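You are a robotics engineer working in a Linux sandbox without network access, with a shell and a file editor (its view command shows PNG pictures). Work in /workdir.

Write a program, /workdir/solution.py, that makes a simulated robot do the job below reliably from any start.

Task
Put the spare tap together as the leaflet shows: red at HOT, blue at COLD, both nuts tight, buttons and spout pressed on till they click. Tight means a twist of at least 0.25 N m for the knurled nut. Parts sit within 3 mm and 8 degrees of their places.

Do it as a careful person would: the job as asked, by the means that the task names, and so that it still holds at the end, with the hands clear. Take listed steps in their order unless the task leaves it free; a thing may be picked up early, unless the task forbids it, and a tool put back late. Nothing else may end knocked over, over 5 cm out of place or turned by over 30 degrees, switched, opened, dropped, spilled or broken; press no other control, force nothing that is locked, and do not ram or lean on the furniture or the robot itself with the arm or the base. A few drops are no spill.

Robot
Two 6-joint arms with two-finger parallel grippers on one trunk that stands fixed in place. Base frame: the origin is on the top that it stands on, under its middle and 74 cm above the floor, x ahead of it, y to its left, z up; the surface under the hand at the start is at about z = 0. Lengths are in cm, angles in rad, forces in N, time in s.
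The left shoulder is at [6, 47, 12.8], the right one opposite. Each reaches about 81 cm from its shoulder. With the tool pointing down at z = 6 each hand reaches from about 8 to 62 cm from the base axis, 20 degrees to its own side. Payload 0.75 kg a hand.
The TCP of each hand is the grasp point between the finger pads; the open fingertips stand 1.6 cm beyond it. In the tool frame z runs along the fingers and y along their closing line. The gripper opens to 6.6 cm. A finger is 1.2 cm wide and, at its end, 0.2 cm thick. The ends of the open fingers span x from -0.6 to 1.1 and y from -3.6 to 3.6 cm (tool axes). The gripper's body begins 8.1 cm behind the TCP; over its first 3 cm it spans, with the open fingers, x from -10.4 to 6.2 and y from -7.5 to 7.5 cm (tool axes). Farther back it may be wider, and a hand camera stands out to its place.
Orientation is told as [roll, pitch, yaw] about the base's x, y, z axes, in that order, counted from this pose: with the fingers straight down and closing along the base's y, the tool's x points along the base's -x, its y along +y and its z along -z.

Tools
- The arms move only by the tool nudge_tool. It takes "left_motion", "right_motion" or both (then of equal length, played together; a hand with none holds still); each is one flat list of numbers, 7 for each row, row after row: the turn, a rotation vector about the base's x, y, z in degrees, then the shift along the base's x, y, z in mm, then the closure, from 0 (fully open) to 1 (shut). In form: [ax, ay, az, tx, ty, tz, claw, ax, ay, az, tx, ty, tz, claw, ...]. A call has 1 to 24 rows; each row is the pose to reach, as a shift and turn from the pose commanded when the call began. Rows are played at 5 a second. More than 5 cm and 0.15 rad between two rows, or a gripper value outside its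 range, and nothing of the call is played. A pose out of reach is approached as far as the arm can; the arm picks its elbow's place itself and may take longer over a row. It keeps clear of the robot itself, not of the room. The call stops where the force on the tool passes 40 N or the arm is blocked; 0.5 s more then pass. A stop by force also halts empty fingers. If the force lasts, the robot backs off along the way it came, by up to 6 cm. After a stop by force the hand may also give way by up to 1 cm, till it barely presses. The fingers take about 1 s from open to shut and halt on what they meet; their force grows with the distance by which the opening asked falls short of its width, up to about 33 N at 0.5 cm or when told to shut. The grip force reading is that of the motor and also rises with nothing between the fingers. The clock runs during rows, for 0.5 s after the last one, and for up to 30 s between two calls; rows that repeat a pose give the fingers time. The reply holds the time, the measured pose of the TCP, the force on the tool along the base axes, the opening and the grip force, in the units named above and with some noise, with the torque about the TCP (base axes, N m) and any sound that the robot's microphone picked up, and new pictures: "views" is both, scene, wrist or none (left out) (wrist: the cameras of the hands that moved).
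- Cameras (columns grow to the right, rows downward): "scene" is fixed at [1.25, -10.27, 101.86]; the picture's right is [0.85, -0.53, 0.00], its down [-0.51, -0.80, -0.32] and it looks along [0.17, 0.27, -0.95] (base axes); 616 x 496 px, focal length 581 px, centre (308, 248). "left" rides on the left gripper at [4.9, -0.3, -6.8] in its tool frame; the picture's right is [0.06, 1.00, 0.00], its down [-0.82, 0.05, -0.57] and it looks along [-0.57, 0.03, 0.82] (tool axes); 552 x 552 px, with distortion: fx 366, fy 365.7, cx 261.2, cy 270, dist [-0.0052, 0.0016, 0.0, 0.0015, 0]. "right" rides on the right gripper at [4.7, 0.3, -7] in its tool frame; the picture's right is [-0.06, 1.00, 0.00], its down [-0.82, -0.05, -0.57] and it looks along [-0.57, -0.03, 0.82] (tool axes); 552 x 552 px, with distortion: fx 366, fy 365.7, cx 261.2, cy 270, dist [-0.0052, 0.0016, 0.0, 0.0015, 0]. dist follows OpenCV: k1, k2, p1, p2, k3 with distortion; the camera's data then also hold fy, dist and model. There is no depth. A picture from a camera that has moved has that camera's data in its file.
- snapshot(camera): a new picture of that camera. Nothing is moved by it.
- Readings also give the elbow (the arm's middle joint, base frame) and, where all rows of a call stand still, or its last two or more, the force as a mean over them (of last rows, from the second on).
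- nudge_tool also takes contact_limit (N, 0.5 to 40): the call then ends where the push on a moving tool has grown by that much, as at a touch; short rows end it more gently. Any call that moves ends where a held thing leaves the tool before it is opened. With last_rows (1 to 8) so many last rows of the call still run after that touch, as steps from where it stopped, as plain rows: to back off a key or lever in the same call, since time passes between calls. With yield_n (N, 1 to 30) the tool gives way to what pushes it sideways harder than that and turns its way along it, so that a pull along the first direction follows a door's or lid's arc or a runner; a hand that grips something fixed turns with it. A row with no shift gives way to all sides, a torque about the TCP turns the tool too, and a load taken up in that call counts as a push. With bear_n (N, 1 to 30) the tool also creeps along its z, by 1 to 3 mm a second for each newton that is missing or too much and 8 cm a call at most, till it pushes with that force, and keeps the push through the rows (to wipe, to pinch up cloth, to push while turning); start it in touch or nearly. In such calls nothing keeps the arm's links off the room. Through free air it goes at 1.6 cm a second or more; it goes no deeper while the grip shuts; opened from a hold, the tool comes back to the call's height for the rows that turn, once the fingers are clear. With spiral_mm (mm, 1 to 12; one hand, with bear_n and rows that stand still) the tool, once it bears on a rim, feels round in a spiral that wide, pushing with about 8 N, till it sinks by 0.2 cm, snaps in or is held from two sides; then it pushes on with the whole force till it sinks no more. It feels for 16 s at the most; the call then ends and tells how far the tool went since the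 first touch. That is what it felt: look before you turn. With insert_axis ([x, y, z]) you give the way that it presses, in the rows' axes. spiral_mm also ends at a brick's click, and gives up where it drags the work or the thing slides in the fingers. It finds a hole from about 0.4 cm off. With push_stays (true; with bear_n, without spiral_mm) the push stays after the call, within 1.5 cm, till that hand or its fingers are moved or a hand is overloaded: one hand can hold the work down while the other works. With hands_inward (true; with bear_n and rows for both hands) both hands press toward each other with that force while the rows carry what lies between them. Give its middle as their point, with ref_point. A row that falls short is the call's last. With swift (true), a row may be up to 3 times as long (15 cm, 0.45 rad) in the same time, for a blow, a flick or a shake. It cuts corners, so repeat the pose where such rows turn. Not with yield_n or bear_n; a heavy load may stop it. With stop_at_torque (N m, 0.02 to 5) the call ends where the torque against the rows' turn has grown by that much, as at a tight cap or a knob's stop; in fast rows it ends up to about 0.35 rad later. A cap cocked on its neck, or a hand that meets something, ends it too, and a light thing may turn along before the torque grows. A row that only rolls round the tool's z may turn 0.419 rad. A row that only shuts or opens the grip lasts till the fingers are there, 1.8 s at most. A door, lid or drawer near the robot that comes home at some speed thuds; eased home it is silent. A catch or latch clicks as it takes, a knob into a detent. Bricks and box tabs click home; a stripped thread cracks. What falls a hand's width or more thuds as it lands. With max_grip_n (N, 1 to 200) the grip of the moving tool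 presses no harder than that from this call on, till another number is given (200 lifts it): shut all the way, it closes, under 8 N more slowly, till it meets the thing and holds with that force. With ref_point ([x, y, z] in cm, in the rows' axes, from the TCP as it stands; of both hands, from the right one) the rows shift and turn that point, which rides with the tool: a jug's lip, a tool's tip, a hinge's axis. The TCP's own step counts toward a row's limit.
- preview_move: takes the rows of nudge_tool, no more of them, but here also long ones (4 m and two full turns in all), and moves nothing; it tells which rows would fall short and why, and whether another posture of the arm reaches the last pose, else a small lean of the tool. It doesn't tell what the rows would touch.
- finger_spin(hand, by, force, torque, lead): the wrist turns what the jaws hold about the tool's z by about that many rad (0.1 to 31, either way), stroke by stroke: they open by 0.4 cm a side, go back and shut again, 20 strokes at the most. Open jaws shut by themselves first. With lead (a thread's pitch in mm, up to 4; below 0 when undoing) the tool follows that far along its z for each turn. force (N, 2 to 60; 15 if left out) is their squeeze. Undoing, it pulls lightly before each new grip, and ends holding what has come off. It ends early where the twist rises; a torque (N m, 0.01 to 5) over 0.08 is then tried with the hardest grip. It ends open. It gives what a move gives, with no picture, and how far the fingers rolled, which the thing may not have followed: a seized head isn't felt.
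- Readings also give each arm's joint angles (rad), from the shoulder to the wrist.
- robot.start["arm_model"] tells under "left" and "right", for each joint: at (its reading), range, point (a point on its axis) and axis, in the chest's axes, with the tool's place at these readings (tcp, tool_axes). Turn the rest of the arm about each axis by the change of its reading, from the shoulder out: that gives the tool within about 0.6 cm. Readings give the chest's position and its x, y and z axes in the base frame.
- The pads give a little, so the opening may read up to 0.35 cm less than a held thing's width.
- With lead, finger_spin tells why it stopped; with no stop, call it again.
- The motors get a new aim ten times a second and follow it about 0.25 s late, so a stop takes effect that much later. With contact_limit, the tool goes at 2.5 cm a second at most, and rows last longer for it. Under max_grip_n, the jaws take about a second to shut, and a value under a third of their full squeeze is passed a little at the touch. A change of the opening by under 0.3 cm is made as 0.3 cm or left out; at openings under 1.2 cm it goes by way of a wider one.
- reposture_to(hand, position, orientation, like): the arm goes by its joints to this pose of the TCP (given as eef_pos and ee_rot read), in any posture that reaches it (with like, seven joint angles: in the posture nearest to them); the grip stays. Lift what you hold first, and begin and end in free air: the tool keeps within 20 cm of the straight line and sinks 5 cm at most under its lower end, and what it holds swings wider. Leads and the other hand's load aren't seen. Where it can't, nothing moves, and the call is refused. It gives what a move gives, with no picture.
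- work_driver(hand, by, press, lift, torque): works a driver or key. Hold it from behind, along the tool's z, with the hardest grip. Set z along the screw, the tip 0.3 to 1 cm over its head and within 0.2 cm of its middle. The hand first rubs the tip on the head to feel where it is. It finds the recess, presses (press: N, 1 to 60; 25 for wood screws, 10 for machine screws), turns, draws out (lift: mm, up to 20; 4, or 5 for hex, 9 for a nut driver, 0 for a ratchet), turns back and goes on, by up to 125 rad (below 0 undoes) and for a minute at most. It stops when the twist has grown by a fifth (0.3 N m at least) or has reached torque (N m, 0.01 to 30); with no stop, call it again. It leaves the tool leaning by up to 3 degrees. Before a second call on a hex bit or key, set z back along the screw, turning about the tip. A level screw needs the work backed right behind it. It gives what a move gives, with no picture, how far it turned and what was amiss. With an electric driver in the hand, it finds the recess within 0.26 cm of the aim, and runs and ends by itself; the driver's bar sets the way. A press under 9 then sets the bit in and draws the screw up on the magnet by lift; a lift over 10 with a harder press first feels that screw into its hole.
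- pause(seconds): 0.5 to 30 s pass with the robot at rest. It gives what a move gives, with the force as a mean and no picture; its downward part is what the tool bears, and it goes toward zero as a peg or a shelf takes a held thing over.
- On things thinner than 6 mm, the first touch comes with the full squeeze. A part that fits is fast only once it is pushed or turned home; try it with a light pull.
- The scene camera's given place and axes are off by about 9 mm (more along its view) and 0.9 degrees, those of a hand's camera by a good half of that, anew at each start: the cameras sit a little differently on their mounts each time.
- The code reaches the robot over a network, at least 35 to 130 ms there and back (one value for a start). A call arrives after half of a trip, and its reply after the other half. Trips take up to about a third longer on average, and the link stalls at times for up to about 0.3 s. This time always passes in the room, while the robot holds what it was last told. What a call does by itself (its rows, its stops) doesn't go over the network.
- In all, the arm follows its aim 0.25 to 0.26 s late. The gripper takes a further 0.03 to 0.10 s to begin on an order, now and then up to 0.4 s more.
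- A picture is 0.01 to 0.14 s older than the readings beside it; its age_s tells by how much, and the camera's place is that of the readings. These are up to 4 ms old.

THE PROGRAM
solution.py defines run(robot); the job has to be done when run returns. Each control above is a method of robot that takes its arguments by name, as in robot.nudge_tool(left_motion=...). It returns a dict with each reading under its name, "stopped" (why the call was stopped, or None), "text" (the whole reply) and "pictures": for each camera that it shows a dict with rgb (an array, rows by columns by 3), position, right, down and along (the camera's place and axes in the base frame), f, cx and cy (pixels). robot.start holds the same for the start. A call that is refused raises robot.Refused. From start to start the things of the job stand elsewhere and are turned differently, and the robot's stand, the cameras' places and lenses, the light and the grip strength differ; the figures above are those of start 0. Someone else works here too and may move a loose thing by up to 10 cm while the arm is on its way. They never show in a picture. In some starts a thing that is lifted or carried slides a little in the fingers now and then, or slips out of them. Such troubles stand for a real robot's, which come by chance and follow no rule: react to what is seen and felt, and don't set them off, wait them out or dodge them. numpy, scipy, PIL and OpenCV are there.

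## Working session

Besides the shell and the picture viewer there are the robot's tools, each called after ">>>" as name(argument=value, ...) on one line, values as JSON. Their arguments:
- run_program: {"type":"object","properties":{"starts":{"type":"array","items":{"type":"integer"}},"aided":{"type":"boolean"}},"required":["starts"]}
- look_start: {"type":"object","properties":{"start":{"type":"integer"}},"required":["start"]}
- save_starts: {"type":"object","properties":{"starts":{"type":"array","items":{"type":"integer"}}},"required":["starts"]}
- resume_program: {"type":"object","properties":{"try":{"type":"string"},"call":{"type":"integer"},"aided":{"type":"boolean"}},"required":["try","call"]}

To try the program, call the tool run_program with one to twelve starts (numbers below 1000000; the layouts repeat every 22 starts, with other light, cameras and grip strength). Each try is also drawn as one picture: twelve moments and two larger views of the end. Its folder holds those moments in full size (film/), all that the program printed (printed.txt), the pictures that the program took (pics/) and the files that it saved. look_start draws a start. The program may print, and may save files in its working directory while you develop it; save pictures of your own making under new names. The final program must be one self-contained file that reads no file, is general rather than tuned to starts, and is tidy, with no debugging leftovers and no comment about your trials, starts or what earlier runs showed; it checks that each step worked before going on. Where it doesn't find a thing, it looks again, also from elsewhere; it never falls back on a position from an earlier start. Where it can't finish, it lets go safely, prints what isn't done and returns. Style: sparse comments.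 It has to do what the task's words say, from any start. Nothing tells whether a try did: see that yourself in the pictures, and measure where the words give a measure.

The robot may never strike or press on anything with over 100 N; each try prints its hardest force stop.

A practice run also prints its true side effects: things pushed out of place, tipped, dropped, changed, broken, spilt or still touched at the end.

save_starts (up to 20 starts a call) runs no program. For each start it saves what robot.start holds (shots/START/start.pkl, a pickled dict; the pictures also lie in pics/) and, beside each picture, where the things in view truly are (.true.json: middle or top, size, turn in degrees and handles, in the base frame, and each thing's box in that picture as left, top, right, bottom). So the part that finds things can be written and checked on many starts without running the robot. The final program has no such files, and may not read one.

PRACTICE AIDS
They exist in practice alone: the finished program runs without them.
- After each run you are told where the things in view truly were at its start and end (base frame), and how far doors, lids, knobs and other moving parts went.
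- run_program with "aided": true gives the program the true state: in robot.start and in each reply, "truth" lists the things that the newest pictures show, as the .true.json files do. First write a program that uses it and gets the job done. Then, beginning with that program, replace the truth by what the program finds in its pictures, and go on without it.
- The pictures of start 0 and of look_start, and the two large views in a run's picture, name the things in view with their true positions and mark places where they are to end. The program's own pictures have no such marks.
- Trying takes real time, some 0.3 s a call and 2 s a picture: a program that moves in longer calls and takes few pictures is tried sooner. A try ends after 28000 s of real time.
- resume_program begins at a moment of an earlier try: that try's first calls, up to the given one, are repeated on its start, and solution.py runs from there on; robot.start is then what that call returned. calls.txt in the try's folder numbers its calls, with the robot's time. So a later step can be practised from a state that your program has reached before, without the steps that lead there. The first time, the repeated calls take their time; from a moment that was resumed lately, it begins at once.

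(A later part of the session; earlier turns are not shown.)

```bash
cd /workdir && cat dev/src/f_world.py dev/src/g_motion.py
```

```text
# ------------------------------------------------------------------- world

ON_TOP = ([0.4, 0.4, 0.02], [0.3, 0.3, 8])
TABLE_TOP = Model().box((-4, -58, 0), (70, 60, 0.1), TABLE).done()
ROBOT = Model()
ROBOT.loft([circle(5.5, 0, 12), circle(5.5, 12, 12), circle(4.5, 70, 12)], DARK)
for _y in (-47, 47):
    ROBOT.loft([circle(10.8, 0, 12), circle(10.8, 1.6, 12)], DARK, (6, _y, 0))
    ROBOT.loft([circle(7.5, 0, 12), circle(7.5, 17, 12)], DARK, (6, _y, 0))
ROBOT.done()
SIDES = [turn(EX, 90), turn(EX, -90)]


class Thing:
    """A thing that has been seen. Its pose counts from its parent: the table (None), the deck or an arm."""

    def __init__(self, kalman, kind, T, cov):
        self.kalman, self.kind, self.model = kalman, kind, kind.model
        self.local, self.parent = T, None
        self.nearest, self.seen_in = np.inf, None
        kalman.add(self, cov)

    def pose(self):
        return self.local if self.parent is None else self.parent.pose() @ self.local

    def jacobian(self):
        J = self.kalman.rows(self, np.eye(6))
        return J if self.parent is None else J + adjoint(inv(self.local)) @ self.parent.jacobian()

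    def amend(self, step):
        self.local = self.local @ twist(step)

    def attach(self, parent, T, cov):
        self.parent, self.local = parent, T if parent is None else inv(parent.pose()) @ T
        self.kalman.loosen(self.slot, cov, 0.0)

    def middle(self):
        return apply(self.pose(), self.model.centre)

    def play(self):
        """How it may have moved unseen."""
        if self.kind is DECK:
            return spread(0.001, 0.01)
        if self.parent is None and self.kind is not SPOUT:
            return spread(*ON_TOP, self.pose())
        return spread(0.25, 4)


def rests(kind):
    """The ways in which a kind of thing may be found on the table."""
    if kind is SPOUT:
        upright = kind.resting(np.eye(4))
        return [kind.resting(R) for R in (*SIDES, turn(EY, -16), turn(EY, -33))] + [shifted(upright, 1.4 * EZ)]
    return [kind.resting(np.eye(4))]


class World:
    """What the hand cameras have seen so far."""

    def __init__(self, kalman):
        self.kalman, self.things, self.doubts = kalman, [], []
        self.cells = np.array([(x, y, 1.0) for x in np.arange(-1, 67, 3) for y in np.arange(-54, 57, 3)])
        self.cells = self.cells[ROBOT.clearance(self.cells) > 0]
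        self.unseen = np.ones(len(self.cells), bool)

    def find(self, kind):
        return [t for t in self.things if t.kind is kind]

    def add(self, kind, T, cov):
        self.things.append(Thing(self.kalman, kind, T, cov))
        return self.things[-1]

    def remove(self, thing):
        note("remove", thing.kind.name, thing.middle())  #D
        self.things.remove(thing)
        self.kalman.remove(thing)

    def bodies(self, arm, but=()):
        base = inv(arm.camera())
        return [(t.model, base @ t.pose()) for t in self.things if t not in but]

    def expect(self, thing, arm):
        """Pose of a thing in a hand's camera, its derivative by the filter's state, and its covariance."""
        O = thing.pose()
        J = thing.jacobian() - adjoint(inv(O) @ arm.pose()) @ arm.jacobian()
        return inv(arm.camera()) @ O, J, J @ self.kalman.P @ J.T + spread(0.002, 0.01)

    def absorb(self, thing, arm, found):
        T, J, cov = self.expect(thing, arm)
        ray = inv(T)[:3, 3] - thing.model.centre
        size = min(thing.model.radius, 3 if thing.kind is LEAFLET else 15)
        floor = spread(0.01 + 0.0006 * norm(ray) + 0.1 * (thing.kind is LEAFLET), 1.3 / size)
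        floor[:3, :3] += np.outer(ray, ray) * (0.002 + 0.015 / size) ** 2
        blur = np.linalg.inv(np.eye(6) + found.info @ floor)
        info, moved = blur @ found.info, untwist(inv(T) @ found.T)
        surprise = moved @ np.linalg.solve(np.eye(6) + info @ cov, info @ moved)
        if surprise > 30 and thing.kind is DECK:
            self.kalman.loosen(arm.slot[17:], arm.DRIFT * min(surprise / 10, 25))
        elif surprise > 30:
            self.kalman.loosen(thing.slot, thing.play())
        self.kalman.correct(J, info, info @ moved + blur @ found.pull)
        note("  saw", thing.kind.name, "q %.2f n %.0f chi %.0f" % (found.quality, found.amount, surprise), "d %.0f" % norm(ray), moved * [10, 10, 10, 57, 57, 57], level=1 if surprise > 30 else 2)  #D

    def track(self, view, arm, thing):
        """Look for a known thing where it should be. False if the picture speaks against it."""
        T, _, cov = self.expect(thing, arm)
        away, others = norm(apply(T, thing.model.centre)), self.bodies(arm, [thing])
        visible, bare = view.agreement(thing.model, T, others)
        if visible < 0.12 or away > 55 + 2 * thing.model.radius:
            return True
        cov = 2 * cov + 0.25 * thing.play()
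        doubt = view.f * np.sqrt(np.trace(cov[:3, :3]) + np.trace(cov[3:, 3:]) * thing.model.radius ** 2 / 4) / away
        found = fit(view, thing.model, T, cov, others, [r for r in (25, 12) if r < 4 * doubt] + [5, 3])
        if found.quality > 0.45 and found.amount > 6 and (visible > 0.4 or thing.parent or not thing.kind.loose):
            self.absorb(thing, arm, found)
            thing.seen_in = view
            return True
        note("  no fit", thing.kind.name, "vis %.2f bare %.2f q %.2f n %.0f d %.0f" % (visible, bare, found.quality, found.amount, away), level=1 if visible > 0.5 else 2)  #D
        if thing.parent is None and thing.kind in ON_TABLE and visible > 0.5 and bare > 0.6 and doubt < 15:
            self.doubts.append(thing.middle())
            self.remove(thing)
        return visible < 0.5

    def slid(self, view, arm, evidence, kind, poses, slide):
        """The best of these poses after sliding each over the table to where the picture has it."""
        C = arm.camera()
        (gain, offset), T = max(((evidence.match(kind.model, inv(C) @ T, kind.colour, slide), T) for T in poses),
                                key=lambda m: m[0][0])
        at = apply(T, kind.model.centre * [1, 1, kind is not LEAFLET])
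        ray = C[:3, :3] @ view.rays(view.project(apply(inv(C), at)) + offset)
        return gain, shifted(T, C[:3, 3] + ray * (at[2] - C[2, 3]) / min(ray[2], -0.1) - at)

    def refined(self, view, arm, evidence, kind, T, step):
        for step, slide in ((step / 2, 0.04), (step / 4, 0.02)):
            here = pose(apply(T, kind.model.centre))
            poses = [here @ turn(EZ, a) @ inv(here) @ T for a in ((-step, 0, step) if kind.symmetry else (0,))]
            gain, T = self.slid(view, arm, evidence, kind, poses, slide * view.f)
        return gain, T

    def unexplained(self, view, arm, but=()):
        free = (view.blocked < 0.01) & (view.mask(TABLE_TOP, inv(arm.camera())) > 0)
        for model, T in self.bodies(arm, but):
            free &= view.mask(model, T, 2 + int(0.15 * view.f / max(norm(apply(T, model.centre)), 10))) == 0
        return free

    def discover_fixture(self, view, arm, kind, xs, ys):
        evidence = Evidence(view, self.unexplained(view, arm), 4)
        poses = [standing(x, y, yaw) for x in xs for y in ys for yaw in range(-30, 31, 10)]
        T = self.refined(view, arm, evidence, kind, self.slid(view, arm, evidence, kind, poses, 50)[1], 10)[1]
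        thing = self.add(kind, T, spread([3, 3, 0.02], [0.03, 0.03, 5]))
        T, _, cov = self.expect(thing, arm)
        found = fit(view, kind.model, T, cov, self.bodies(arm, [thing]), (25, 18, 12, 5, 3))
        vague = np.sqrt(np.linalg.inv(found.info + np.linalg.inv(spread([3, 3, 0.02], [0.1, 0.1, 5]))).diagonal()[:2].max())
        note("fixture", kind.name, thing.local[:2, 3], heading(thing.local), "q %.2f n %.0f vague %.2f" % (found.quality, found.amount, vague))  #D
        if found.quality > (0.6 if kind is DECK else 0.3) and found.amount > 25 and vague < 0.2:
            self.absorb(thing, arm, found)
        else:
            self.remove(thing)

    def identify(self, view, arm, free, blob, others):
        """The kind and pose that best account for a patch of the picture."""
        C, (rows, columns) = arm.camera(), np.nonzero(blob)
        ray = C[:3, :3] @ view.rays(np.array([columns.mean(), rows.mean()]))
        away = (C[2, 3] - 1.5) / max(-ray[2], 0.1)
        scale, spot = view.f / away, C[:3, 3] + ray * away
        area = {m: view.looks[m][blob].sum() / scale ** 2 for m in (BRASS, RED, BLUE, WOOD)}
        if away > 55 or sum(area.values()) < 0.8:
            return None, spot, None
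        evidence = Evidence(view, free & (cv2.dilate(blob.astype(np.uint8), np.ones((9, 9)), iterations=3) > 0),
                            max(int(scale / 5 + 0.5), 1))
        slide, options = 0.5 * max(np.ptp(rows), np.ptp(columns)) + scale, []
        for kind in ON_TABLE:
            least = {BRASS: 22 if kind is SPOUT else 4, WOOD: 15}.get(kind.colour, 0.25)
            if area[kind.colour] > least:
                step = 15 if kind.symmetry != 180 or kind.colour == WOOD else 30
                for rest in rests(kind):
                    level = apply(rest, kind.model.centre)[2]
                    at = (spot + ray * (level - 1.5) / ray[2]) * [1, 1, 0]
                    poses = [pose(at) @ turn(EZ, yaw) @ rest for yaw in range(0, kind.symmetry or 1, step)]
                    options.append((*self.slid(view, arm, evidence, kind, poses, slide), kind, step))
        options.sort(key=lambda o: -o[0])
        best = (0, None, spot, None)
        for gain, T, kind, step in [o for o in options[:4] if o[0] > 0.55 * options[0][0]]:
            T = self.refined(view, arm, evidence, kind, T, step)[1]
            cov = spread([0.5, 0.5, 0.6], 8) if kind is SPOUT else spread([0.5, 0.5, 0.15], [0.7, 0.7, 10], T)
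            found = fit(view, kind.model, inv(C) @ T, cov, others, (12, 8, 5, 3) if scale > 14 else (8, 5, 3))
            gain = evidence.match(kind.model, found.T, kind.colour, 0)[0]
            visible, bare = view.agreement(kind.model, found.T, others)
            note("    try", kind.name, "gain %.1f q %.2f vis %.2f bare %.2f" % (gain / scale ** 2, found.quality, visible, bare), level=2)  #D
            if found.quality > 0.45 and visible > 0.6 and bare < 0.25 and gain * (0.3 + found.quality) > best[0]:
                best = (gain * (0.3 + found.quality), kind, T, found)
        if best[1] is None and sum(area.values()) > 1.5 and TABLE_TOP.clearance(spot[None] * [1, 1, 0])[0] < 0.5:
            self.doubts.append(spot)
        return best[1:]

    def discover(self, view, arm, unsure):
        """Account for whatever else lies on the table in this picture."""
        C = arm.camera()
        free = self.unexplained(view, arm, unsure)
        stuff = sum(view.looks[m] for m in (BRASS, RED, BLUE, WOOD)) > 0.5
        todo = cv2.morphologyEx((stuff & free).astype(np.uint8), cv2.MORPH_OPEN, np.ones((3, 3)))
        for _ in range(14):
            joined = cv2.morphologyEx(todo, cv2.MORPH_CLOSE, np.ones((5, 5)))
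            count, labels, stats, _ = cv2.connectedComponentsWithStats(joined)
            if count < 2 or stats[1:, 4].max() < 45:
                break
            blob = labels == 1 + stats[1:, 4].argmax()
            kind, T, found = self.identify(view, arm, free, blob, self.bodies(arm, unsure))
            if kind is None:
                todo[blob] = 0
                continue
            middle = apply(C @ found.T, kind.model.centre)
            rivals = [t for t in self.things if t.parent is None and t.kind in ON_TABLE and norm((t.middle() - middle)[:2]) < 2]
            thing = next((t for t in rivals if t.kind is kind and t.seen_in is view), None)
            for rival in rivals:
                if rival is not thing:
                    self.remove(rival)
            if thing is None:
                thing = self.add(kind, T, spread(1.0, 10) if kind is SPOUT else spread([1, 1, 0.02], [0.3, 0.3, 15], T))
                self.absorb(thing, arm, found)
                note("new", kind.name, thing.middle(), "yaw %.0f tilt %.0f q %.2f" % (heading(thing.pose()), tilt(thing.pose()), found.quality))  #D
            thing.seen_in, thing.nearest = view, norm(middle - C[:3, 3])
            unsure = [t for t in unsure if t is not thing]
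            covered = view.mask(kind.model, found.T, 3) > 0
            todo[covered if todo[covered & blob].sum() > 20 else covered | blob] = 0
            free &= ~covered

    def in_sight(self, view, C):
        """Which cells of the table a camera there would show well."""
        P = apply(inv(C), self.cells)
        clear = (P[:, 2] > 5) & (norm(P, axis=1) < 50) & view.inside(view.project(P))
        for d in (EX, -EX, EY, -EY):
            uv = view.project(P + 2.5 * d)
            clear &= view.inside(uv) & (view.sample(view.blocked, uv) < 0.01)
        large = [(t.model, inv(C) @ t.pose()) for t in self.things if t.kind in (DECK, LEAFLET, SPOUT)]
        clear[clear] = cast(large, unit(P[clear]))[0] > norm(P[clear], axis=1)
        return clear

    def look(self, arm, discover=True):
        view, eye = arm.picture(), arm.camera()[:3, 3]
        note(arm.hand, "LOOK", arm.pose()[:3, 3], level=2)  #D
        unsure = []
        for thing in sorted(self.things, key=lambda t: (t.kind is not DECK, norm(t.middle() - eye))):
            agrees = self.track(view, arm, thing)
            if thing in self.things and thing.parent is None and thing.kind in ON_TABLE:
                closer = thing.seen_in is view and norm(thing.middle() - eye) < 0.75 * thing.nearest
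                if not agrees or closer and thing.kind.loose:
                    unsure.append(thing)
        if discover:
            self.discover(view, arm, unsure)
            self.unseen &= ~self.in_sight(view, arm.camera())
        show(self, view, arm)  #D
        return view

    def obstacles(self, but=()):
        things = [t for t in self.things if t not in but and not isinstance(t.parent, Arm)]
        return [(t.model, inv(t.pose()), t.middle()) for t in things] + [(ROBOT, np.eye(4), ROBOT.centre)]


def clearance(points, obstacles, limit=3.0):
    lo, hi, least = points.min(0), points.max(0), limit
    for model, into, middle in obstacles:
        if norm(np.clip(middle, lo, hi) - middle) < model.radius + least:
            least = min(least, model.clearance(apply(into, points), max(least, 0.1)).min())
    return least


# ------------------------------------------------------------------ motion

def gaze(point, away, yaw, pitch):
    """Tool pose from which the hand's camera sees a point clear of the fingers."""
    R = rot(EZ * rad(yaw)) @ rot(-EY * rad(pitch)) @ DOWN
    return pose(point - R @ (np.array([4.8, 0, -6.9]) + away * np.array([-0.25, 0, 0.97])), R)


def backed(T, by):
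    return T @ pose((0, 0, -by))


class Mover:
    """Moves the arms among the things, one at a time, and looks around."""

    def __init__(self, robot):
        kalman = Filter()
        self.robot, self.world = robot, World(kalman)
        self.arms = [Arm(robot, hand, kalman) for hand in ("left", "right")]
        self.parked = set()
        self.random = np.random.default_rng(0)
        self.deck = self.last_view = None

    def cloud(self, arm):
        points = hand_points(arm.gap)
        return points if arm.held is None else np.vstack([points, apply(arm.held.local, arm.held.model.skin)])

    def room(self, arm, q, cloud, obstacles):
        T, joints, _ = arm.chain.frames(q)
        forearm = np.linspace(joints[2], joints[3], 6)[3:] - 4 * EZ
        points = np.vstack([apply(arm.pose(q), cloud), forearm])
        return min(points[:, 2].min(), clearance(points, obstacles))

    def route(self, arm, goal):
        """Joint waypoints to a goal that keep clear of everything."""
        cloud, obstacles, chain = self.cloud(arm), self.world.obstacles(), arm.chain
        ends = [(arm.pose(q), self.room(arm, q, cloud, obstacles)) for q in (arm.q, goal)]

        def above(T, rise, back):
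            inward = unit((chain.shoulder - T[:3, 3]) * [1, 1, 0]) * back
            q = arm.solve(shifted(T, rise * EZ + inward))
            return np.clip(q, np.maximum(chain.low + 0.05, [-9, -9, 0.3, -9, 0.3, -9]), chain.high - 0.05)

        def margin(path):
            least = np.inf
            for a, b in zip([arm.q] + path, path):
                for q in arm.steps(a, b, 1.8):
                    T = arm.pose(q)
                    wanted = min([2.0] + [room - 0.25 + 0.3 * distance(T, end) for end, room in ends])
                    least = min(least, self.room(arm, q, cloud, obstacles) - wanted)
                    if least < best[0]:
                        return least
            return least

        best, (A, _), (B, _) = (-np.inf, None), *ends
        low = min(A[2, 3], B[2, 3])
        for rise, back in [(0, 0), (3, 0), (6, 0), (10, 0), (14, 0), (18, 0), (6, 8), (12, 8), (18, 8), (24, 6), (22, 16)]:
            vias = [[above(T, max(low + rise - T[2, 3], 0), b) for b in {0, back}] for T in (A, B)] if rise else [[], []]
            path = vias[0] + vias[1][::-1] + [goal]
            best = max(best, (margin(path), path), key=lambda b: b[0])
            if best[0] >= 0:
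                break
        note(arm.hand, "route", rise, back, "margin %.2f" % best[0], B[:3, 3], level=2 if best[0] >= 0 else 1)  #D
        if best[0] < -1.0:
            raise Trouble("no clear way")
        return best[1]

    def go(self, arm, goal):
        if not arm.synced and self.room(arm, arm.q, self.cloud(arm), self.world.obstacles()) > 2.0:
            arm.sync()
        arm.follow(self.route(arm, goal), 3.0 if arm.held else 4.2)
        if not arm.synced and self.room(arm, arm.q, self.cloud(arm), self.world.obstacles()) > 2.0:
            arm.sync()

    def park(self, arm):
        if arm not in self.parked:
            self.go(arm, arm.home)
            self.parked.add(arm)

    def travel(self, arm, T):
        self.park(self.other(arm))
        self.parked.discard(arm)
        self.go(arm, arm.solve(T))

    def other(self, arm):
        return self.arms[arm is self.arms[0]]

    def look(self, arm, discover=True):
        self.last_view = self.world.look(arm, discover)
        return self.last_view

    def can_stand(self, arm, T, obstacles, cloud=hand_points(FULL_GAP)):
        return arm.slack(T) > 0.03 and self.room(arm, arm.solve(T), cloud, obstacles) > 2.5

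    def look_at(self, point, away=24, arm=None, yaw=None, pitch=0, discover=True):
        """Take a picture of a place, from as near to the wished side as can be reached."""
        point, obstacles, options = np.asarray(point, float), self.world.obstacles(), []
        for a in [arm] if arm else self.arms:
            reach = (point - a.chain.shoulder)[:2]
            wished = np.degrees(np.arctan2(reach[1], reach[0])) if yaw is None else yaw
            for dy, dp, dd in itertools.product(range(-150, 181, 30), (0, 12, -12, 24, 36), (0, 7)):
                cost = norm(reach) + 10 * (a in self.parked) + 0.15 * abs(dy) + 0.6 * abs(dp) + dd
                options.append((cost, a, (point, away + dd, wished + dy, pitch + dp)))
        for _, a, where in sorted(options, key=lambda o: o[0]):
            T = gaze(*where)
            eye = apply(T, (4.8, 0, -6.9))
            sight = np.linspace(eye, point + 3 * unit(eye - point), 20)
            if self.can_stand(a, T, obstacles) and clearance(sight, [o for o in obstacles if o[0].radius > 12]) > 0.8:
                if a.held is None and a.claw > 0:
                    a.set_gap(FULL_GAP)
                self.travel(a, T)
                return self.look(a, discover)
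        return None

    def find_deck(self):
        """Find the deck and the leaflet, and let each arm learn its errors from a few sights of the deck."""
        world = self.world
        for arm in self.arms:
            side = arm.chain.side
            for x, y, yaw in [(35, 3, 0), (38, 8, -25), (32, -5, -50), (42, 0, -10), (27, 5, -20)]:
                if self.deck is None:
                    view = self.look_at((x, y * side, 4), 40, arm, yaw * side, 10, False)
                    if view:
                        world.discover_fixture(view, arm, DECK, range(26, 48, 6), range(-12, 13, 6))
                        self.deck = next(iter(world.find(DECK)), None)
            if self.deck is None:
                continue
            for y, yaw, pitch in [(0, -10, 25), (12, -20, 25), (-8, -35, 30), (18, 0, 25)]:
                if not world.find(LEAFLET):
                    x = self.deck.pose()[0, 3]
                    view = self.look_at((x + 12, y * side, 0), 46, arm, yaw * side, pitch, False)
                    if view:
                        world.discover_fixture(view, arm, LEAFLET, x + np.arange(18, 34, 5), range(-24, 29, 7))
            for y, away, yaw, pitch in [(2, 34, 0, 10), (5, 27, -90, 0), (7, 25, 40, -5), (0, 25, -45, 20)]:
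                self.look_at(apply(self.deck.pose(), (0, y * side, DECK_TOP)), away, arm, yaw * side, pitch, False)
        if self.deck is None:
            raise Trouble("the deck was not found")

    def sweep_poses(self):
        poses, obstacles = [], self.world.obstacles()
        for arm in self.arms:
            for x, y, yaw, pitch in itertools.product(range(4, 64, 11), (-4, 10, 25, 40), (0, -90, 90, 180), (-10, 12)):
                T = gaze(np.array([x, y * arm.chain.side, 0.0]) + self.random.uniform(-3, 3, 3), 36, yaw, pitch)
                if self.can_stand(arm, T, obstacles):
                    poses.append((arm, T, self.world.in_sight(self.last_view, T @ arm.mount)))
        return poses

    def search(self, found, pictures=30):
        """Look over the table until found() holds: first where something is unclear, then where nothing was seen."""
        world, poses, visited = self.world, None, []
        for _ in range(pictures):
            if found():
                return True
            doubts = [p for p in world.doubts if sum(norm((p - v)[:2]) < 4 for v in visited) < 1 + (not world.unseen.any())]
            known = [t.middle() for t in world.things if t.kind in ON_TABLE and t.nearest < 30]
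            world.doubts = doubts = [p for p in doubts if all(norm((p - k)[:2]) > 2.5 for k in known)]
            try:
                if doubts and (len(visited) < 2 or world.unseen.mean() < 0.3):
                    visited.append(doubts[-1])
                    self.look_at(doubts[-1] * [1, 1, 0], 30, yaw=self.random.uniform(-180, 180) if len(visited) > 4 else None)
                    continue
                poses = poses or self.sweep_poses()
                arm, T, sight = max(poses, key=lambda p: (p[2] & world.unseen).sum() * (0.6 if p[0] in self.parked else 1))
                if not (sight & world.unseen).any():
                    world.unseen[:], poses = True, None
                    continue
                world.unseen &= ~sight
                self.travel(arm, T)
                self.look(arm)
            except Trouble as trouble:
                note("search trouble", trouble)  #D
        return found()
```

```bash
cd /workdir && cat dev/src/h_plan.py dev/src/i_job.py dev/hooks.py dev/build.py dev/an.py
```

```text
# ---------------------------------------------------------------- planning

# Height of each part's foot when it is home, and when it first meets what is already on the deck.
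LEVEL = {RED_CARTRIDGE: 4.5, BLUE_CARTRIDGE: 4.5, NUT: 5.0, COVER: 4.0, HANDLE: 7.57,
         RED_BUTTON: 9.7, BLUE_BUTTON: 9.7, FLANGE: 4.0, SPOUT: 5.3}
ENTRY = {RED_CARTRIDGE: 6.25, BLUE_CARTRIDGE: 6.25, NUT: 10.75, COVER: 10.75, HANDLE: 10.75,
         RED_BUTTON: 10.75, BLUE_BUTTON: 10.75, FLANGE: 7.7, SPOUT: 7.7}


class Grip:
    """A pose of the tool in a part's frame. The fingers close along the part's y, turned by the yaw."""

    def __init__(self, point, width, yaw, lean, cost):
        self.T = pose(point) @ turn(EZ, yaw) @ pose(R=DOWN) @ turn(EY, lean) @ pose(-PINCH)
        self.width, self.lean, self.cost = width, lean, cost
        self.opening = min(width + 1.5, FULL_GAP)


def grips_of(kind):
    leans = (0, -8, 8, -16, 16, -26, 26)
    if kind is SPOUT:
        grips = [Grip((-0.8, 0, 8.2), 4.04, yaw, lean, 0.03 * abs(lean)) for yaw in (0, 180) for lean in (*leans, -38, 38)]
        grips += [Grip((0, 0, 4.6), 4.04, yaw, lean, 0) for yaw in (90, 270) for lean in (-90, 90)]
        return grips + [Grip((0, 0, 9.45), 4.34, yaw, lean, 2) for yaw in (90, 270) for lean in (-50, 50)]
    height, width = {NUT: (0.8, 3.9), COVER: (1.9, 5.2), HANDLE: (1.3, 4.4), FLANGE: (0.72, 5.4),
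                     RED_BUTTON: (0.72, 2.0), BLUE_BUTTON: (0.72, 2.0)}.get(kind, (4.0, 0.76))
    return [Grip((0, 0, height), width, yaw, lean, (lean / 14) ** 2 + (lean != 0))
            for yaw in range(0, 360, 90 if kind.symmetry else 30) for lean in leans]


GRIPS = {kind: grips_of(kind) for kind in LEVEL}


def variants(kind, T):
    """The poses in which a part looks the same."""
    return [T @ turn(EZ, yaw) for yaw in range(0, 360, kind.symmetry or 30)]


class Planner:
    """Chooses the arm and the grip for a part, and a stop on the table where no one grip serves at both ends."""

    def __init__(self, mover, thing, shunned=()):
        self.arms, self.thing, self.kind = mover.arms, thing, thing.kind
        self.obstacles, self.shunned = mover.world.obstacles([thing]), shunned
        self.known, self.clouds = {}, {}

    def strain(self, arm, T, grip, rise=0.0):
        """What it costs to have the tool at T and to get there; infinite where it cannot be done."""
        key = (arm, grip.opening, rise, *np.round(T[:3].ravel(), 2) + 0.0)
            self.known[key] = self._strain(arm, T, grip, rise)

    def _strain(self, arm, T, grip, rise):
        if T[2, 2] > -0.2:
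            return np.inf
        way = [T, shifted(T, EZ * rise)] if rise else [T, backed(T, 2), backed(T, 4.5)]
        slack = min(arm.slack(W) for W in (T, way[-1]))
        if slack < 0:
            return np.inf
        if grip.opening not in self.clouds:
            self.clouds[grip.opening] = hand_points(grip.opening)[:-len(PALM)]
        room = np.inf
        for W in way:
            fingers, palm = apply(W, self.clouds[grip.opening]), apply(W, PALM)
            room = min(room, clearance(fingers, self.obstacles), clearance(palm, self.obstacles) - 0.7, palm[:, 2].min() - 0.7)
            if room < 0.12 or fingers[:, 2].min() < 0.1:
                return np.inf
        shunned = sum(a is arm and distance(T, S) < 1.5 and angle(T, S) < 12 for a, S in self.shunned)
        return 3 * np.exp(-slack / 0.12) + 5 * np.exp(-room / 0.3) + 0.1 * abs(arm.solve(T)[5]) + 6 * shunned

    def holds(self, O, options):
        """Those (cost, arm, grip, ...) that also work with the part at O, the cheapest first."""
        costed = [(cost + self.strain(arm, O @ grip.T, grip), arm, grip, *rest) for cost, arm, grip, *rest in options]
        return sorted((o for o in costed if o[0] < np.inf), key=lambda o: o[0])

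    def puts(self, goal, options):
        out, rise = [], ENTRY[self.kind] - LEVEL[self.kind] + 1.2
        for cost, arm, grip in options:
            more, end = min(((self.strain(arm, G @ grip.T, grip, rise), G) for G in variants(self.kind, goal)), key=lambda o: o[0])
            if more < np.inf:
                out.append((cost + more, arm, grip, end))
        return out

    def spots(self, count=7):
        """Free places on the table, those in reach of both arms first."""
        size = self.kind.model.radius if self.kind is SPOUT else self.kind.size
        grid = np.array([(x, y, 0.8) for x in np.arange(9, 48, 1.5) for y in np.arange(-36, 37, 1.5)])
        room = np.min([model.clearance(apply(into, grid), 14) for model, into, _ in self.obstacles], 0) - size
        reach = np.max([norm((grid - arm.chain.shoulder)[:, :2], axis=1) for arm in self.arms], 0)
        merit = np.where(room > 1.5, np.minimum(room, 4.5) - 0.4 * np.maximum(reach - 51, 0), -np.inf)
        chosen = []
        while len(chosen) < count and merit.max() > -np.inf:
            chosen.append(grid[merit.argmax()] * [1, 1, 0])
            merit[norm(grid - chosen[-1], axis=1) < size + 2] = -np.inf
        return chosen

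    def stops(self):
        kind = self.kind
        lying = [kind.resting(R) for R in SIDES] if kind is SPOUT else [kind.resting(np.eye(4))]
        for rank, spot in enumerate(self.spots()):
            for rest, yaw in itertools.product(lying, range(0, 90 if kind in CARTRIDGES else kind.symmetry or 1, 15)):
                yield rank, pose(spot) @ turn(EZ, yaw) @ rest

    def plan(self, goal):
        """The next move as (arm, grip, the part's pose at its end, whether that is the goal)."""
        every = [(grip.cost, arm, grip) for arm in self.arms for grip in GRIPS[self.kind]]
        picks, puts = self.holds(self.thing.pose(), every), self.puts(goal, every)
        best = min(((cost, (arm, grip, end, True)) for cost, arm, grip, end in self.puts(goal, picks)),
                   key=lambda o: o[0], default=(np.inf, None))
        for rank, stop in self.stops() if picks and puts else ():
            detour = 5 + 0.3 * rank
            if detour + picks[0][0] + min(p[0] for p in puts) >= best[0]:
                break
            onward = self.holds(stop, puts)
            for S in variants(self.kind, stop) if onward else ():
                for cost, arm, grip in self.holds(S, picks)[:1]:
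                    best = min(best, (detour + cost + onward[0][0], (arm, grip, S, False)), key=lambda o: o[0])
        note("plan", self.kind.name, self.thing.middle(), len(picks), len(puts), "cost %.1f" % best[0], best[1] and (best[1][0].hand, best[1][1].lean, best[1][2][:3, 3], best[1][3]))  #D
        if best[1] is None:
            raise Trouble("no grip was found for the " + self.kind.name)
        return best[1]


# --------------------------------------------------------------------- job

class Job(Mover):
    def __init__(self, robot):
        super().__init__(robot)
        self.shunned = []

    def home_of(self, kind, side):
        across = 90 if kind in CARTRIDGES else 0
        return self.deck.pose() @ standing(0, side * SEAT_SPACING, across, LEVEL[kind])

    def loose(self, kind):
        return [t for t in self.world.find(kind) if t.parent is None]

    def locate(self, kind, near):
        if not self.search(lambda: self.loose(kind)):
            raise Trouble("the " + kind.name + " was not found")
        return min(self.loose(kind), key=lambda t: norm(t.middle() - near))

    def still_there(self, thing, arm, O):
        """Look at a part that is about to be taken. Returns it, as it may have been found anew."""
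        view = self.look(arm)
        for found in self.loose(thing.kind):
            if found.seen_in is view and norm(found.middle() - apply(O, thing.model.centre)) < 0.7:
                ends = [apply(V, thing.model.corners) - apply(O, thing.model.corners) for V in variants(thing.kind, found.pose())]
                k = np.argmin([np.abs(e).max() for e in ends])
                if np.abs(ends[k]).max() < 0.9:
                    found.attach(None, variants(thing.kind, found.pose())[k], found.play()) if k else None
                    return found
        raise Trouble("the " + thing.kind.name + " is not where it was")

    def pick(self, thing, arm, grip):
        O = thing.pose()
        arm.claw = 1 - max(grip.opening, 4.5) / FULL_GAP
        away = next((d for d in (9, 7.5, 6) if arm.slack(backed(O @ grip.T, d)) > 0), 4.5)
        self.travel(arm, backed(O @ grip.T, away))
        thing = self.still_there(thing, arm, O)
        arm.claw = 1 - grip.opening / FULL_GAP
        top = apply(inv(grip.T), thing.model.corners)[:, 2].min()
        arm.glide(backed(thing.pose() @ grip.T, np.clip(2.2 - top, 2.0, 4.5)))
        thing = self.still_there(thing, arm, O)
        T = thing.pose() @ grip.T
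        if Planner(self, thing).strain(arm, T, grip) == np.inf:
            raise Trouble("there is no room to take the " + thing.kind.name)
        arm.settle(backed(T, np.clip(2.0 - top, 1.8, 4.3)), side=0.12, height=0.4, degrees=1.5, tries=3)
        arm.glide(backed(T, 0.35), 1.0)
        arm.settle(T, side=0.06, height=0.08, degrees=1.0, tries=4)
        note("pick", thing.kind.name, arm.hand, untwist(inv(T) @ arm.pose()) * [10, 10, 10, 57, 57, 57], arm.force)  #D
        seen = inv(arm.pose()) @ thing.pose()
        arm.set_gap(0, rows=7)
        note("gap", arm.gap, arm.reply[arm.hand + "_finger_force"])  #D
        if abs(arm.gap - grip.width + 0.1) > 0.4:
            arm.set_gap(grip.opening)
            arm.glide(backed(arm.pose(), 4.5))
            self.shunned.append((arm, T))
            raise Trouble("the " + thing.kind.name + " was not gripped")
        held = inv(grip.T)
        held[[0, 2], 3] = seen[[0, 2], 3]
        thing.attach(arm, arm.pose() @ held, spread(0.08, 1.5))
        arm.held, arm.grip, arm.held_gap = thing, grip, arm.gap
        arm.glide(shifted(arm.pose(), 1.5 * EZ), 1.0)
        up = shifted(arm.pose(), 3 * EZ)
        arm.glide(up if arm.slack(up) > 0 else backed(arm.pose(), 3))
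        return thing

    def check_hold(self, arm):
        thing = arm.held
        if arm.gap < arm.held_gap - 0.45:
            arm.held = None
            self.world.doubts.append(thing.middle())
            self.world.remove(thing)
            raise Trouble("the " + thing.kind.name + " slipped out")

    def look_holding(self, arm):
        self.check_hold(arm)
        self.world.kalman.loosen(arm.held.slot, spread(0.02, 0.4))
        view = self.look(arm, False)
        note("held", arm.held.seen_in is view, untwist(arm.grip.T @ arm.held.local) * [10, 10, 10, 57, 57, 57], arm.gap)  #D
        return arm.held.seen_in is view

    def tool_for(self, arm, O):
        return O @ inv(arm.held.local)

    def release(self, arm, parent, O, cov):
        thing, arm.held = arm.held, None
        arm.relax()
        arm.set_gap(arm.grip.opening)
        thing.attach(parent, O, cov)

    def withdraw(self, arm, by=4.5):
        arm.glide(backed(arm.pose(), 1.5), 1.0)
        for d in (by, by - 1.5, by - 3):
            if arm.slack(backed(arm.pose(), d)) > 0:
                return arm.glide(backed(arm.pose(), d))

    def set_down(self, arm, O):
        thing = arm.held
        rise = next((h for h in (4, 3, 2) if arm.slack(shifted(self.tool_for(arm, O), h * EZ)) > 0), 1.5)
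        self.travel(arm, shifted(self.tool_for(arm, O), rise * EZ))
        self.look_holding(arm)
        arm.glide(shifted(self.tool_for(arm, O), 0.6 * EZ))
        arm.settle(shifted(self.tool_for(arm, O), 0.4 * EZ), side=0.3, degrees=1.0, tries=2)
        O = shifted(O, (thing.pose() - O)[:3, 3] * [1, 1, 0])
        arm.lower(self.tool_for(arm, O), 3, 0.3, 0.25)
        self.release(arm, None, O, spread([0.2, 0.2, 0.02], [0.3, 0.3, 3], O))
        self.withdraw(arm)
        self.look(arm)

    def bring(self, kind, side):
        """Get a part into a hand that can put it in its place. Returns the arm and the part's pose at home."""
        for _ in range(5):
            goal = self.home_of(kind, side)
            thing = self.locate(kind, goal[:3, 3])
            arm, grip, end, last = Planner(self, thing, self.shunned).plan(goal)
            self.pick(thing, arm, grip)
            if last:
                return arm, inv(self.deck.pose()) @ end
            self.set_down(arm, end)
        raise Trouble("the " + kind.name + " could not be brought into reach")

    def insert(self, arm, home):
        thing = arm.held
        kind, rise = thing.kind, ENTRY[thing.kind] - LEVEL[thing.kind]

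        def tool(height):
            return self.tool_for(arm, self.deck.pose() @ home @ pose(height * EZ))

        aside = unit(tool(0)[:3, 0] * [1, 1, 0])
        options = [shifted(tool(rise + h), aside * d) for h, d in ((3, 4), (2, 3), (3, 0), (2, 0))]
        cloud, obstacles = self.cloud(arm), self.world.obstacles()
        self.travel(arm, next((T for T in options if arm.slack(T) > 0 and self.room(arm, arm.solve(T), cloud, obstacles) > 1.5),
                              tool(rise + 1.2)))
        self.look_holding(arm)
        arm.glide(tool(rise + 1.2))
        arm.glide(tool(rise + 0.5))
        self.look_holding(arm)
        arm.settle(tool(rise + 0.3), thing.local[:3, 3], side=0.035, height=0.15, degrees=0.6, tries=8)
        note("entry", kind.name, untwist(inv(self.deck.pose() @ home) @ thing.pose()) * [10, 10, 10, 57, 57, 57])  #D
        push = 25 if kind in BUTTONS or kind is SPOUT else 7
        left = arm.lower(tool(0), push, 4.0, 0.4)
        note("lowered", kind.name, "left %.2f" % left, untwist(inv(self.deck.pose() @ home) @ thing.pose()) * [10, 10, 10, 57, 57, 57], arm.force)  #D
        self.look_holding(arm)
        self.release(arm, self.deck, self.deck.pose() @ home @ pose(left * EZ), spread([0.06, 0.06, 0.3], 1.5))
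        if kind is NUT:
            for _ in range(3):
                arm.read(self.robot.finger_spin(hand=arm.hand, by=31, lead=1.5, torque=0.35))
                note("spun", untwist(inv(self.deck.pose() @ home) @ arm.pose() @ inv(arm.grip.T)) * [10, 10, 10, 57, 57, 57], arm.gap, arm.force)  #D
                if arm.reply["stopped"]:
                    break
            arm.aim, arm.synced = arm.q, False
            arm.set_gap(arm.grip.opening)
        self.withdraw(arm, 7)
        self.look(arm)
        note("placed", kind.name, thing.seen_in is self.last_view, untwist(inv(home) @ thing.local) * [10, 10, 10, 57, 57, 57])  #D


STEPS = [(RED_CARTRIDGE, 1), (BLUE_CARTRIDGE, -1), (NUT, 1), (NUT, -1), (COVER, 1), (COVER, -1), (HANDLE, 1), (HANDLE, -1),
         (RED_BUTTON, 1), (BLUE_BUTTON, -1), (FLANGE, 0), (SPOUT, 0)]


def run(robot):
    robot = Recorder(robot)  #D
    job = Job(robot)
    job.find_deck()
    job.search(lambda: all(len(job.world.find(k)) >= k.count for k in ON_TABLE))
    for kind, side in STEPS[:int(_os.environ.get("N", open("/workdir/dev/N").read()))]:
        for _ in range(3):
            try:
                job.insert(*job.bring(kind, side))
                break
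            except Trouble as trouble:
                note("TROUBLE", trouble)  #D
    for arm in job.arms:
        job.park(arm)
    note("cpu", _time.process_time())  #D

import time as _time, pickle as _pickle, os as _os
np.set_printoptions(linewidth=250, suppress=True, precision=2)
_LOG = open("log.txt", "w"); _N = [0, 0]
def note(*a, level=1):
    print("" if level == 1 else "~", "%d" % _N[0], *a, file=_LOG, flush=True)
def show(world, view, arm):
    im = np.ascontiguousarray((255 * (np.clip(view.rgb[..., ::-1], 0, 255) / 255.) ** .7).astype("uint8"))
    bodies = world.bodies(arm)
    for k, (m, T) in enumerate(bodies):
        if view.inside(view.project(apply(T, m.corners)), -20).any():
            o = Outline(view, m, T, bodies[:k] + bodies[k + 1:], 1)
            for p in o.uv: im[int(round(p[1])), int(round(p[0]))] = (0, 255, 0) if world.things[k].seen_in is view else (255, 0, 255)
    im = im[::-1, ::-1].copy(); cv2.putText(im, "%d %s" % (_N[0], arm.hand[0]), (4, 18), 0, .6, (0, 255, 255), 2)
    _os.makedirs("an", exist_ok=True); cv2.imwrite("an/%04d.jpg" % _N[0], im, [1, 88])
class Recorder:
    def __init__(self, robot):
        self.r, self.start, self.Refused = robot, robot.start, robot.Refused
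        self.f = open("calls.pkl", "wb"); self.dump("start", {}, robot.start)
    def dump(self, name, kw, o):
        o = dict(o); o["pictures"] = {k: {a: b for a, b in p.items() if a != "rgb"} for k, p in o.get("pictures", {}).items()}
        _pickle.dump((name, kw, o), self.f); self.f.flush()
    def __getattr__(self, name):
        def call(**kw):
            _N[0] += 1
            try: o = getattr(self.r, name)(**kw)
            except self.Refused as e: note("REFUSED", name, e); raise
            self.dump(name, kw, o)
            extra = [l for l in o["text"].split("\n") if not l.startswith(("t:", "left_", "right_", "chest ", "stops so far"))]
            if extra and name != "snapshot": note("TEXT", name, extra)
            return o
        return call
import glob,sys,re
final='final' in sys.argv; extra=[a for a in sys.argv[1:] if a.endswith('.py')]
out=''
for f in sorted(glob.glob('/workdir/dev/src/*.py')):
    out+=open(f).read()
    if f.endswith('a_geom.py') and not final: out+=open('/workdir/dev/hooks.py').read()
for e in extra: out+='\n\n'+open(e).read()
if final: out=''.join(l for l in out.splitlines(True) if not l.rstrip().endswith('#D'))
compile(out,'solution.py','exec'); open('/workdir/solution.py','w').write(out); print(len(out.splitlines()),'lines')
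import sys,glob,cv2
sys.path.insert(0,'/workdir/dev'); from mont import mont
r=sorted(glob.glob('/workdir/runs/*%s'%sys.argv[1]))[-1] if not sys.argv[1].startswith('/') else sys.argv[1]
a,b=int(sys.argv[2]),int(sys.argv[3]); fs=[f for f in sorted(glob.glob(r+'/an/*.jpg')) if a<=int(f[-8:-4])<=b]
n=len(fs); cols=3 if n<=6 else 4 if n<=12 else 5; s=552 if n<=6 else 420 if n<=12 else 340
mont([cv2.resize(cv2.imread(f),(s,s),interpolation=cv2.INTER_AREA) for f in fs[:20]],min(cols,n),'/workdir/pics/m1.png'); print(r,n)
```

```bash
cd /workdir && echo 12 > dev/N && python dev/build.py
```

```text
1686 lines
```

>>> run_program(starts=[4])

```text
start 4: the program ran to its end; ended at 963 s after 444 calls; force stops 0; side effects: none; picture: runs/013_start4/film.png
truly, at the start (base frame, cm): red cartridge middle [27.6, 3.3, 3.2], turned -70.0 degrees; valve cover middle [42.4, -3.1, 1.7], turned -90.0 degrees; square handle middle [29.7, 29.6, 1.1], turned 101.0 degrees; blue cartridge middle [19.6, -7.1, 3.2], turned -122.0 degrees; valve cover middle [42.3, 21.4, 1.7], turned -168.0 degrees; square handle middle [8.2, 24.4, 1.1], turned 29.0 degrees; spout flange middle [11.7, -17.9, 0.7], turned 169.0 degrees; knurled nut middle [11.3, -3.3, 0.8], turned 15.0 degrees; red button middle [16.1, 21.2, 0.6], turned -54.0 degrees; knurled nut middle [20.5, -13.3, 0.8], turned -173.0 degrees; blue button middle [21.6, 17.3, 0.6], turned 47.0 degrees; tap spout middle [29.1, -29.0, 2.1], turned 59.0 degrees; cartridge stand middle [21.5, 7.0, 0.7], turned -90.0 degrees; spout stand middle [37.7, -27.0, 1.7], turned -90.0 degrees; leaflet middle [60.0, -0.5, 13.3], turned -94.0 degrees
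truly, at the end (base frame, cm): red cartridge middle [35.0, 10.1, 7.6], turned -90.0 degrees; valve cover middle [34.9, -10.1, 5.7], turned 180.0 degrees; square handle middle [35.0, 10.0, 8.8], turned 90.0 degrees; blue cartridge middle [35.0, -10.0, 7.7], turned -90.0 degrees; valve cover middle [35.0, 10.1, 5.7], turned -180.0 degrees; square handle middle [35.0, -10.1, 8.8], turned -179.0 degrees; spout flange middle [34.9, -0.1, 4.7], turned 180.0 degrees; red button middle [16.1, 21.2, 0.6], turned -54.0 degrees; blue button middle [21.6, 17.3, 0.6], turned 47.0 degrees; tap spout middle [29.1, -29.0, 2.1], turned 59.0 degrees; spout stand middle [37.7, -27.0, 1.7], turned -90.0 degrees
```

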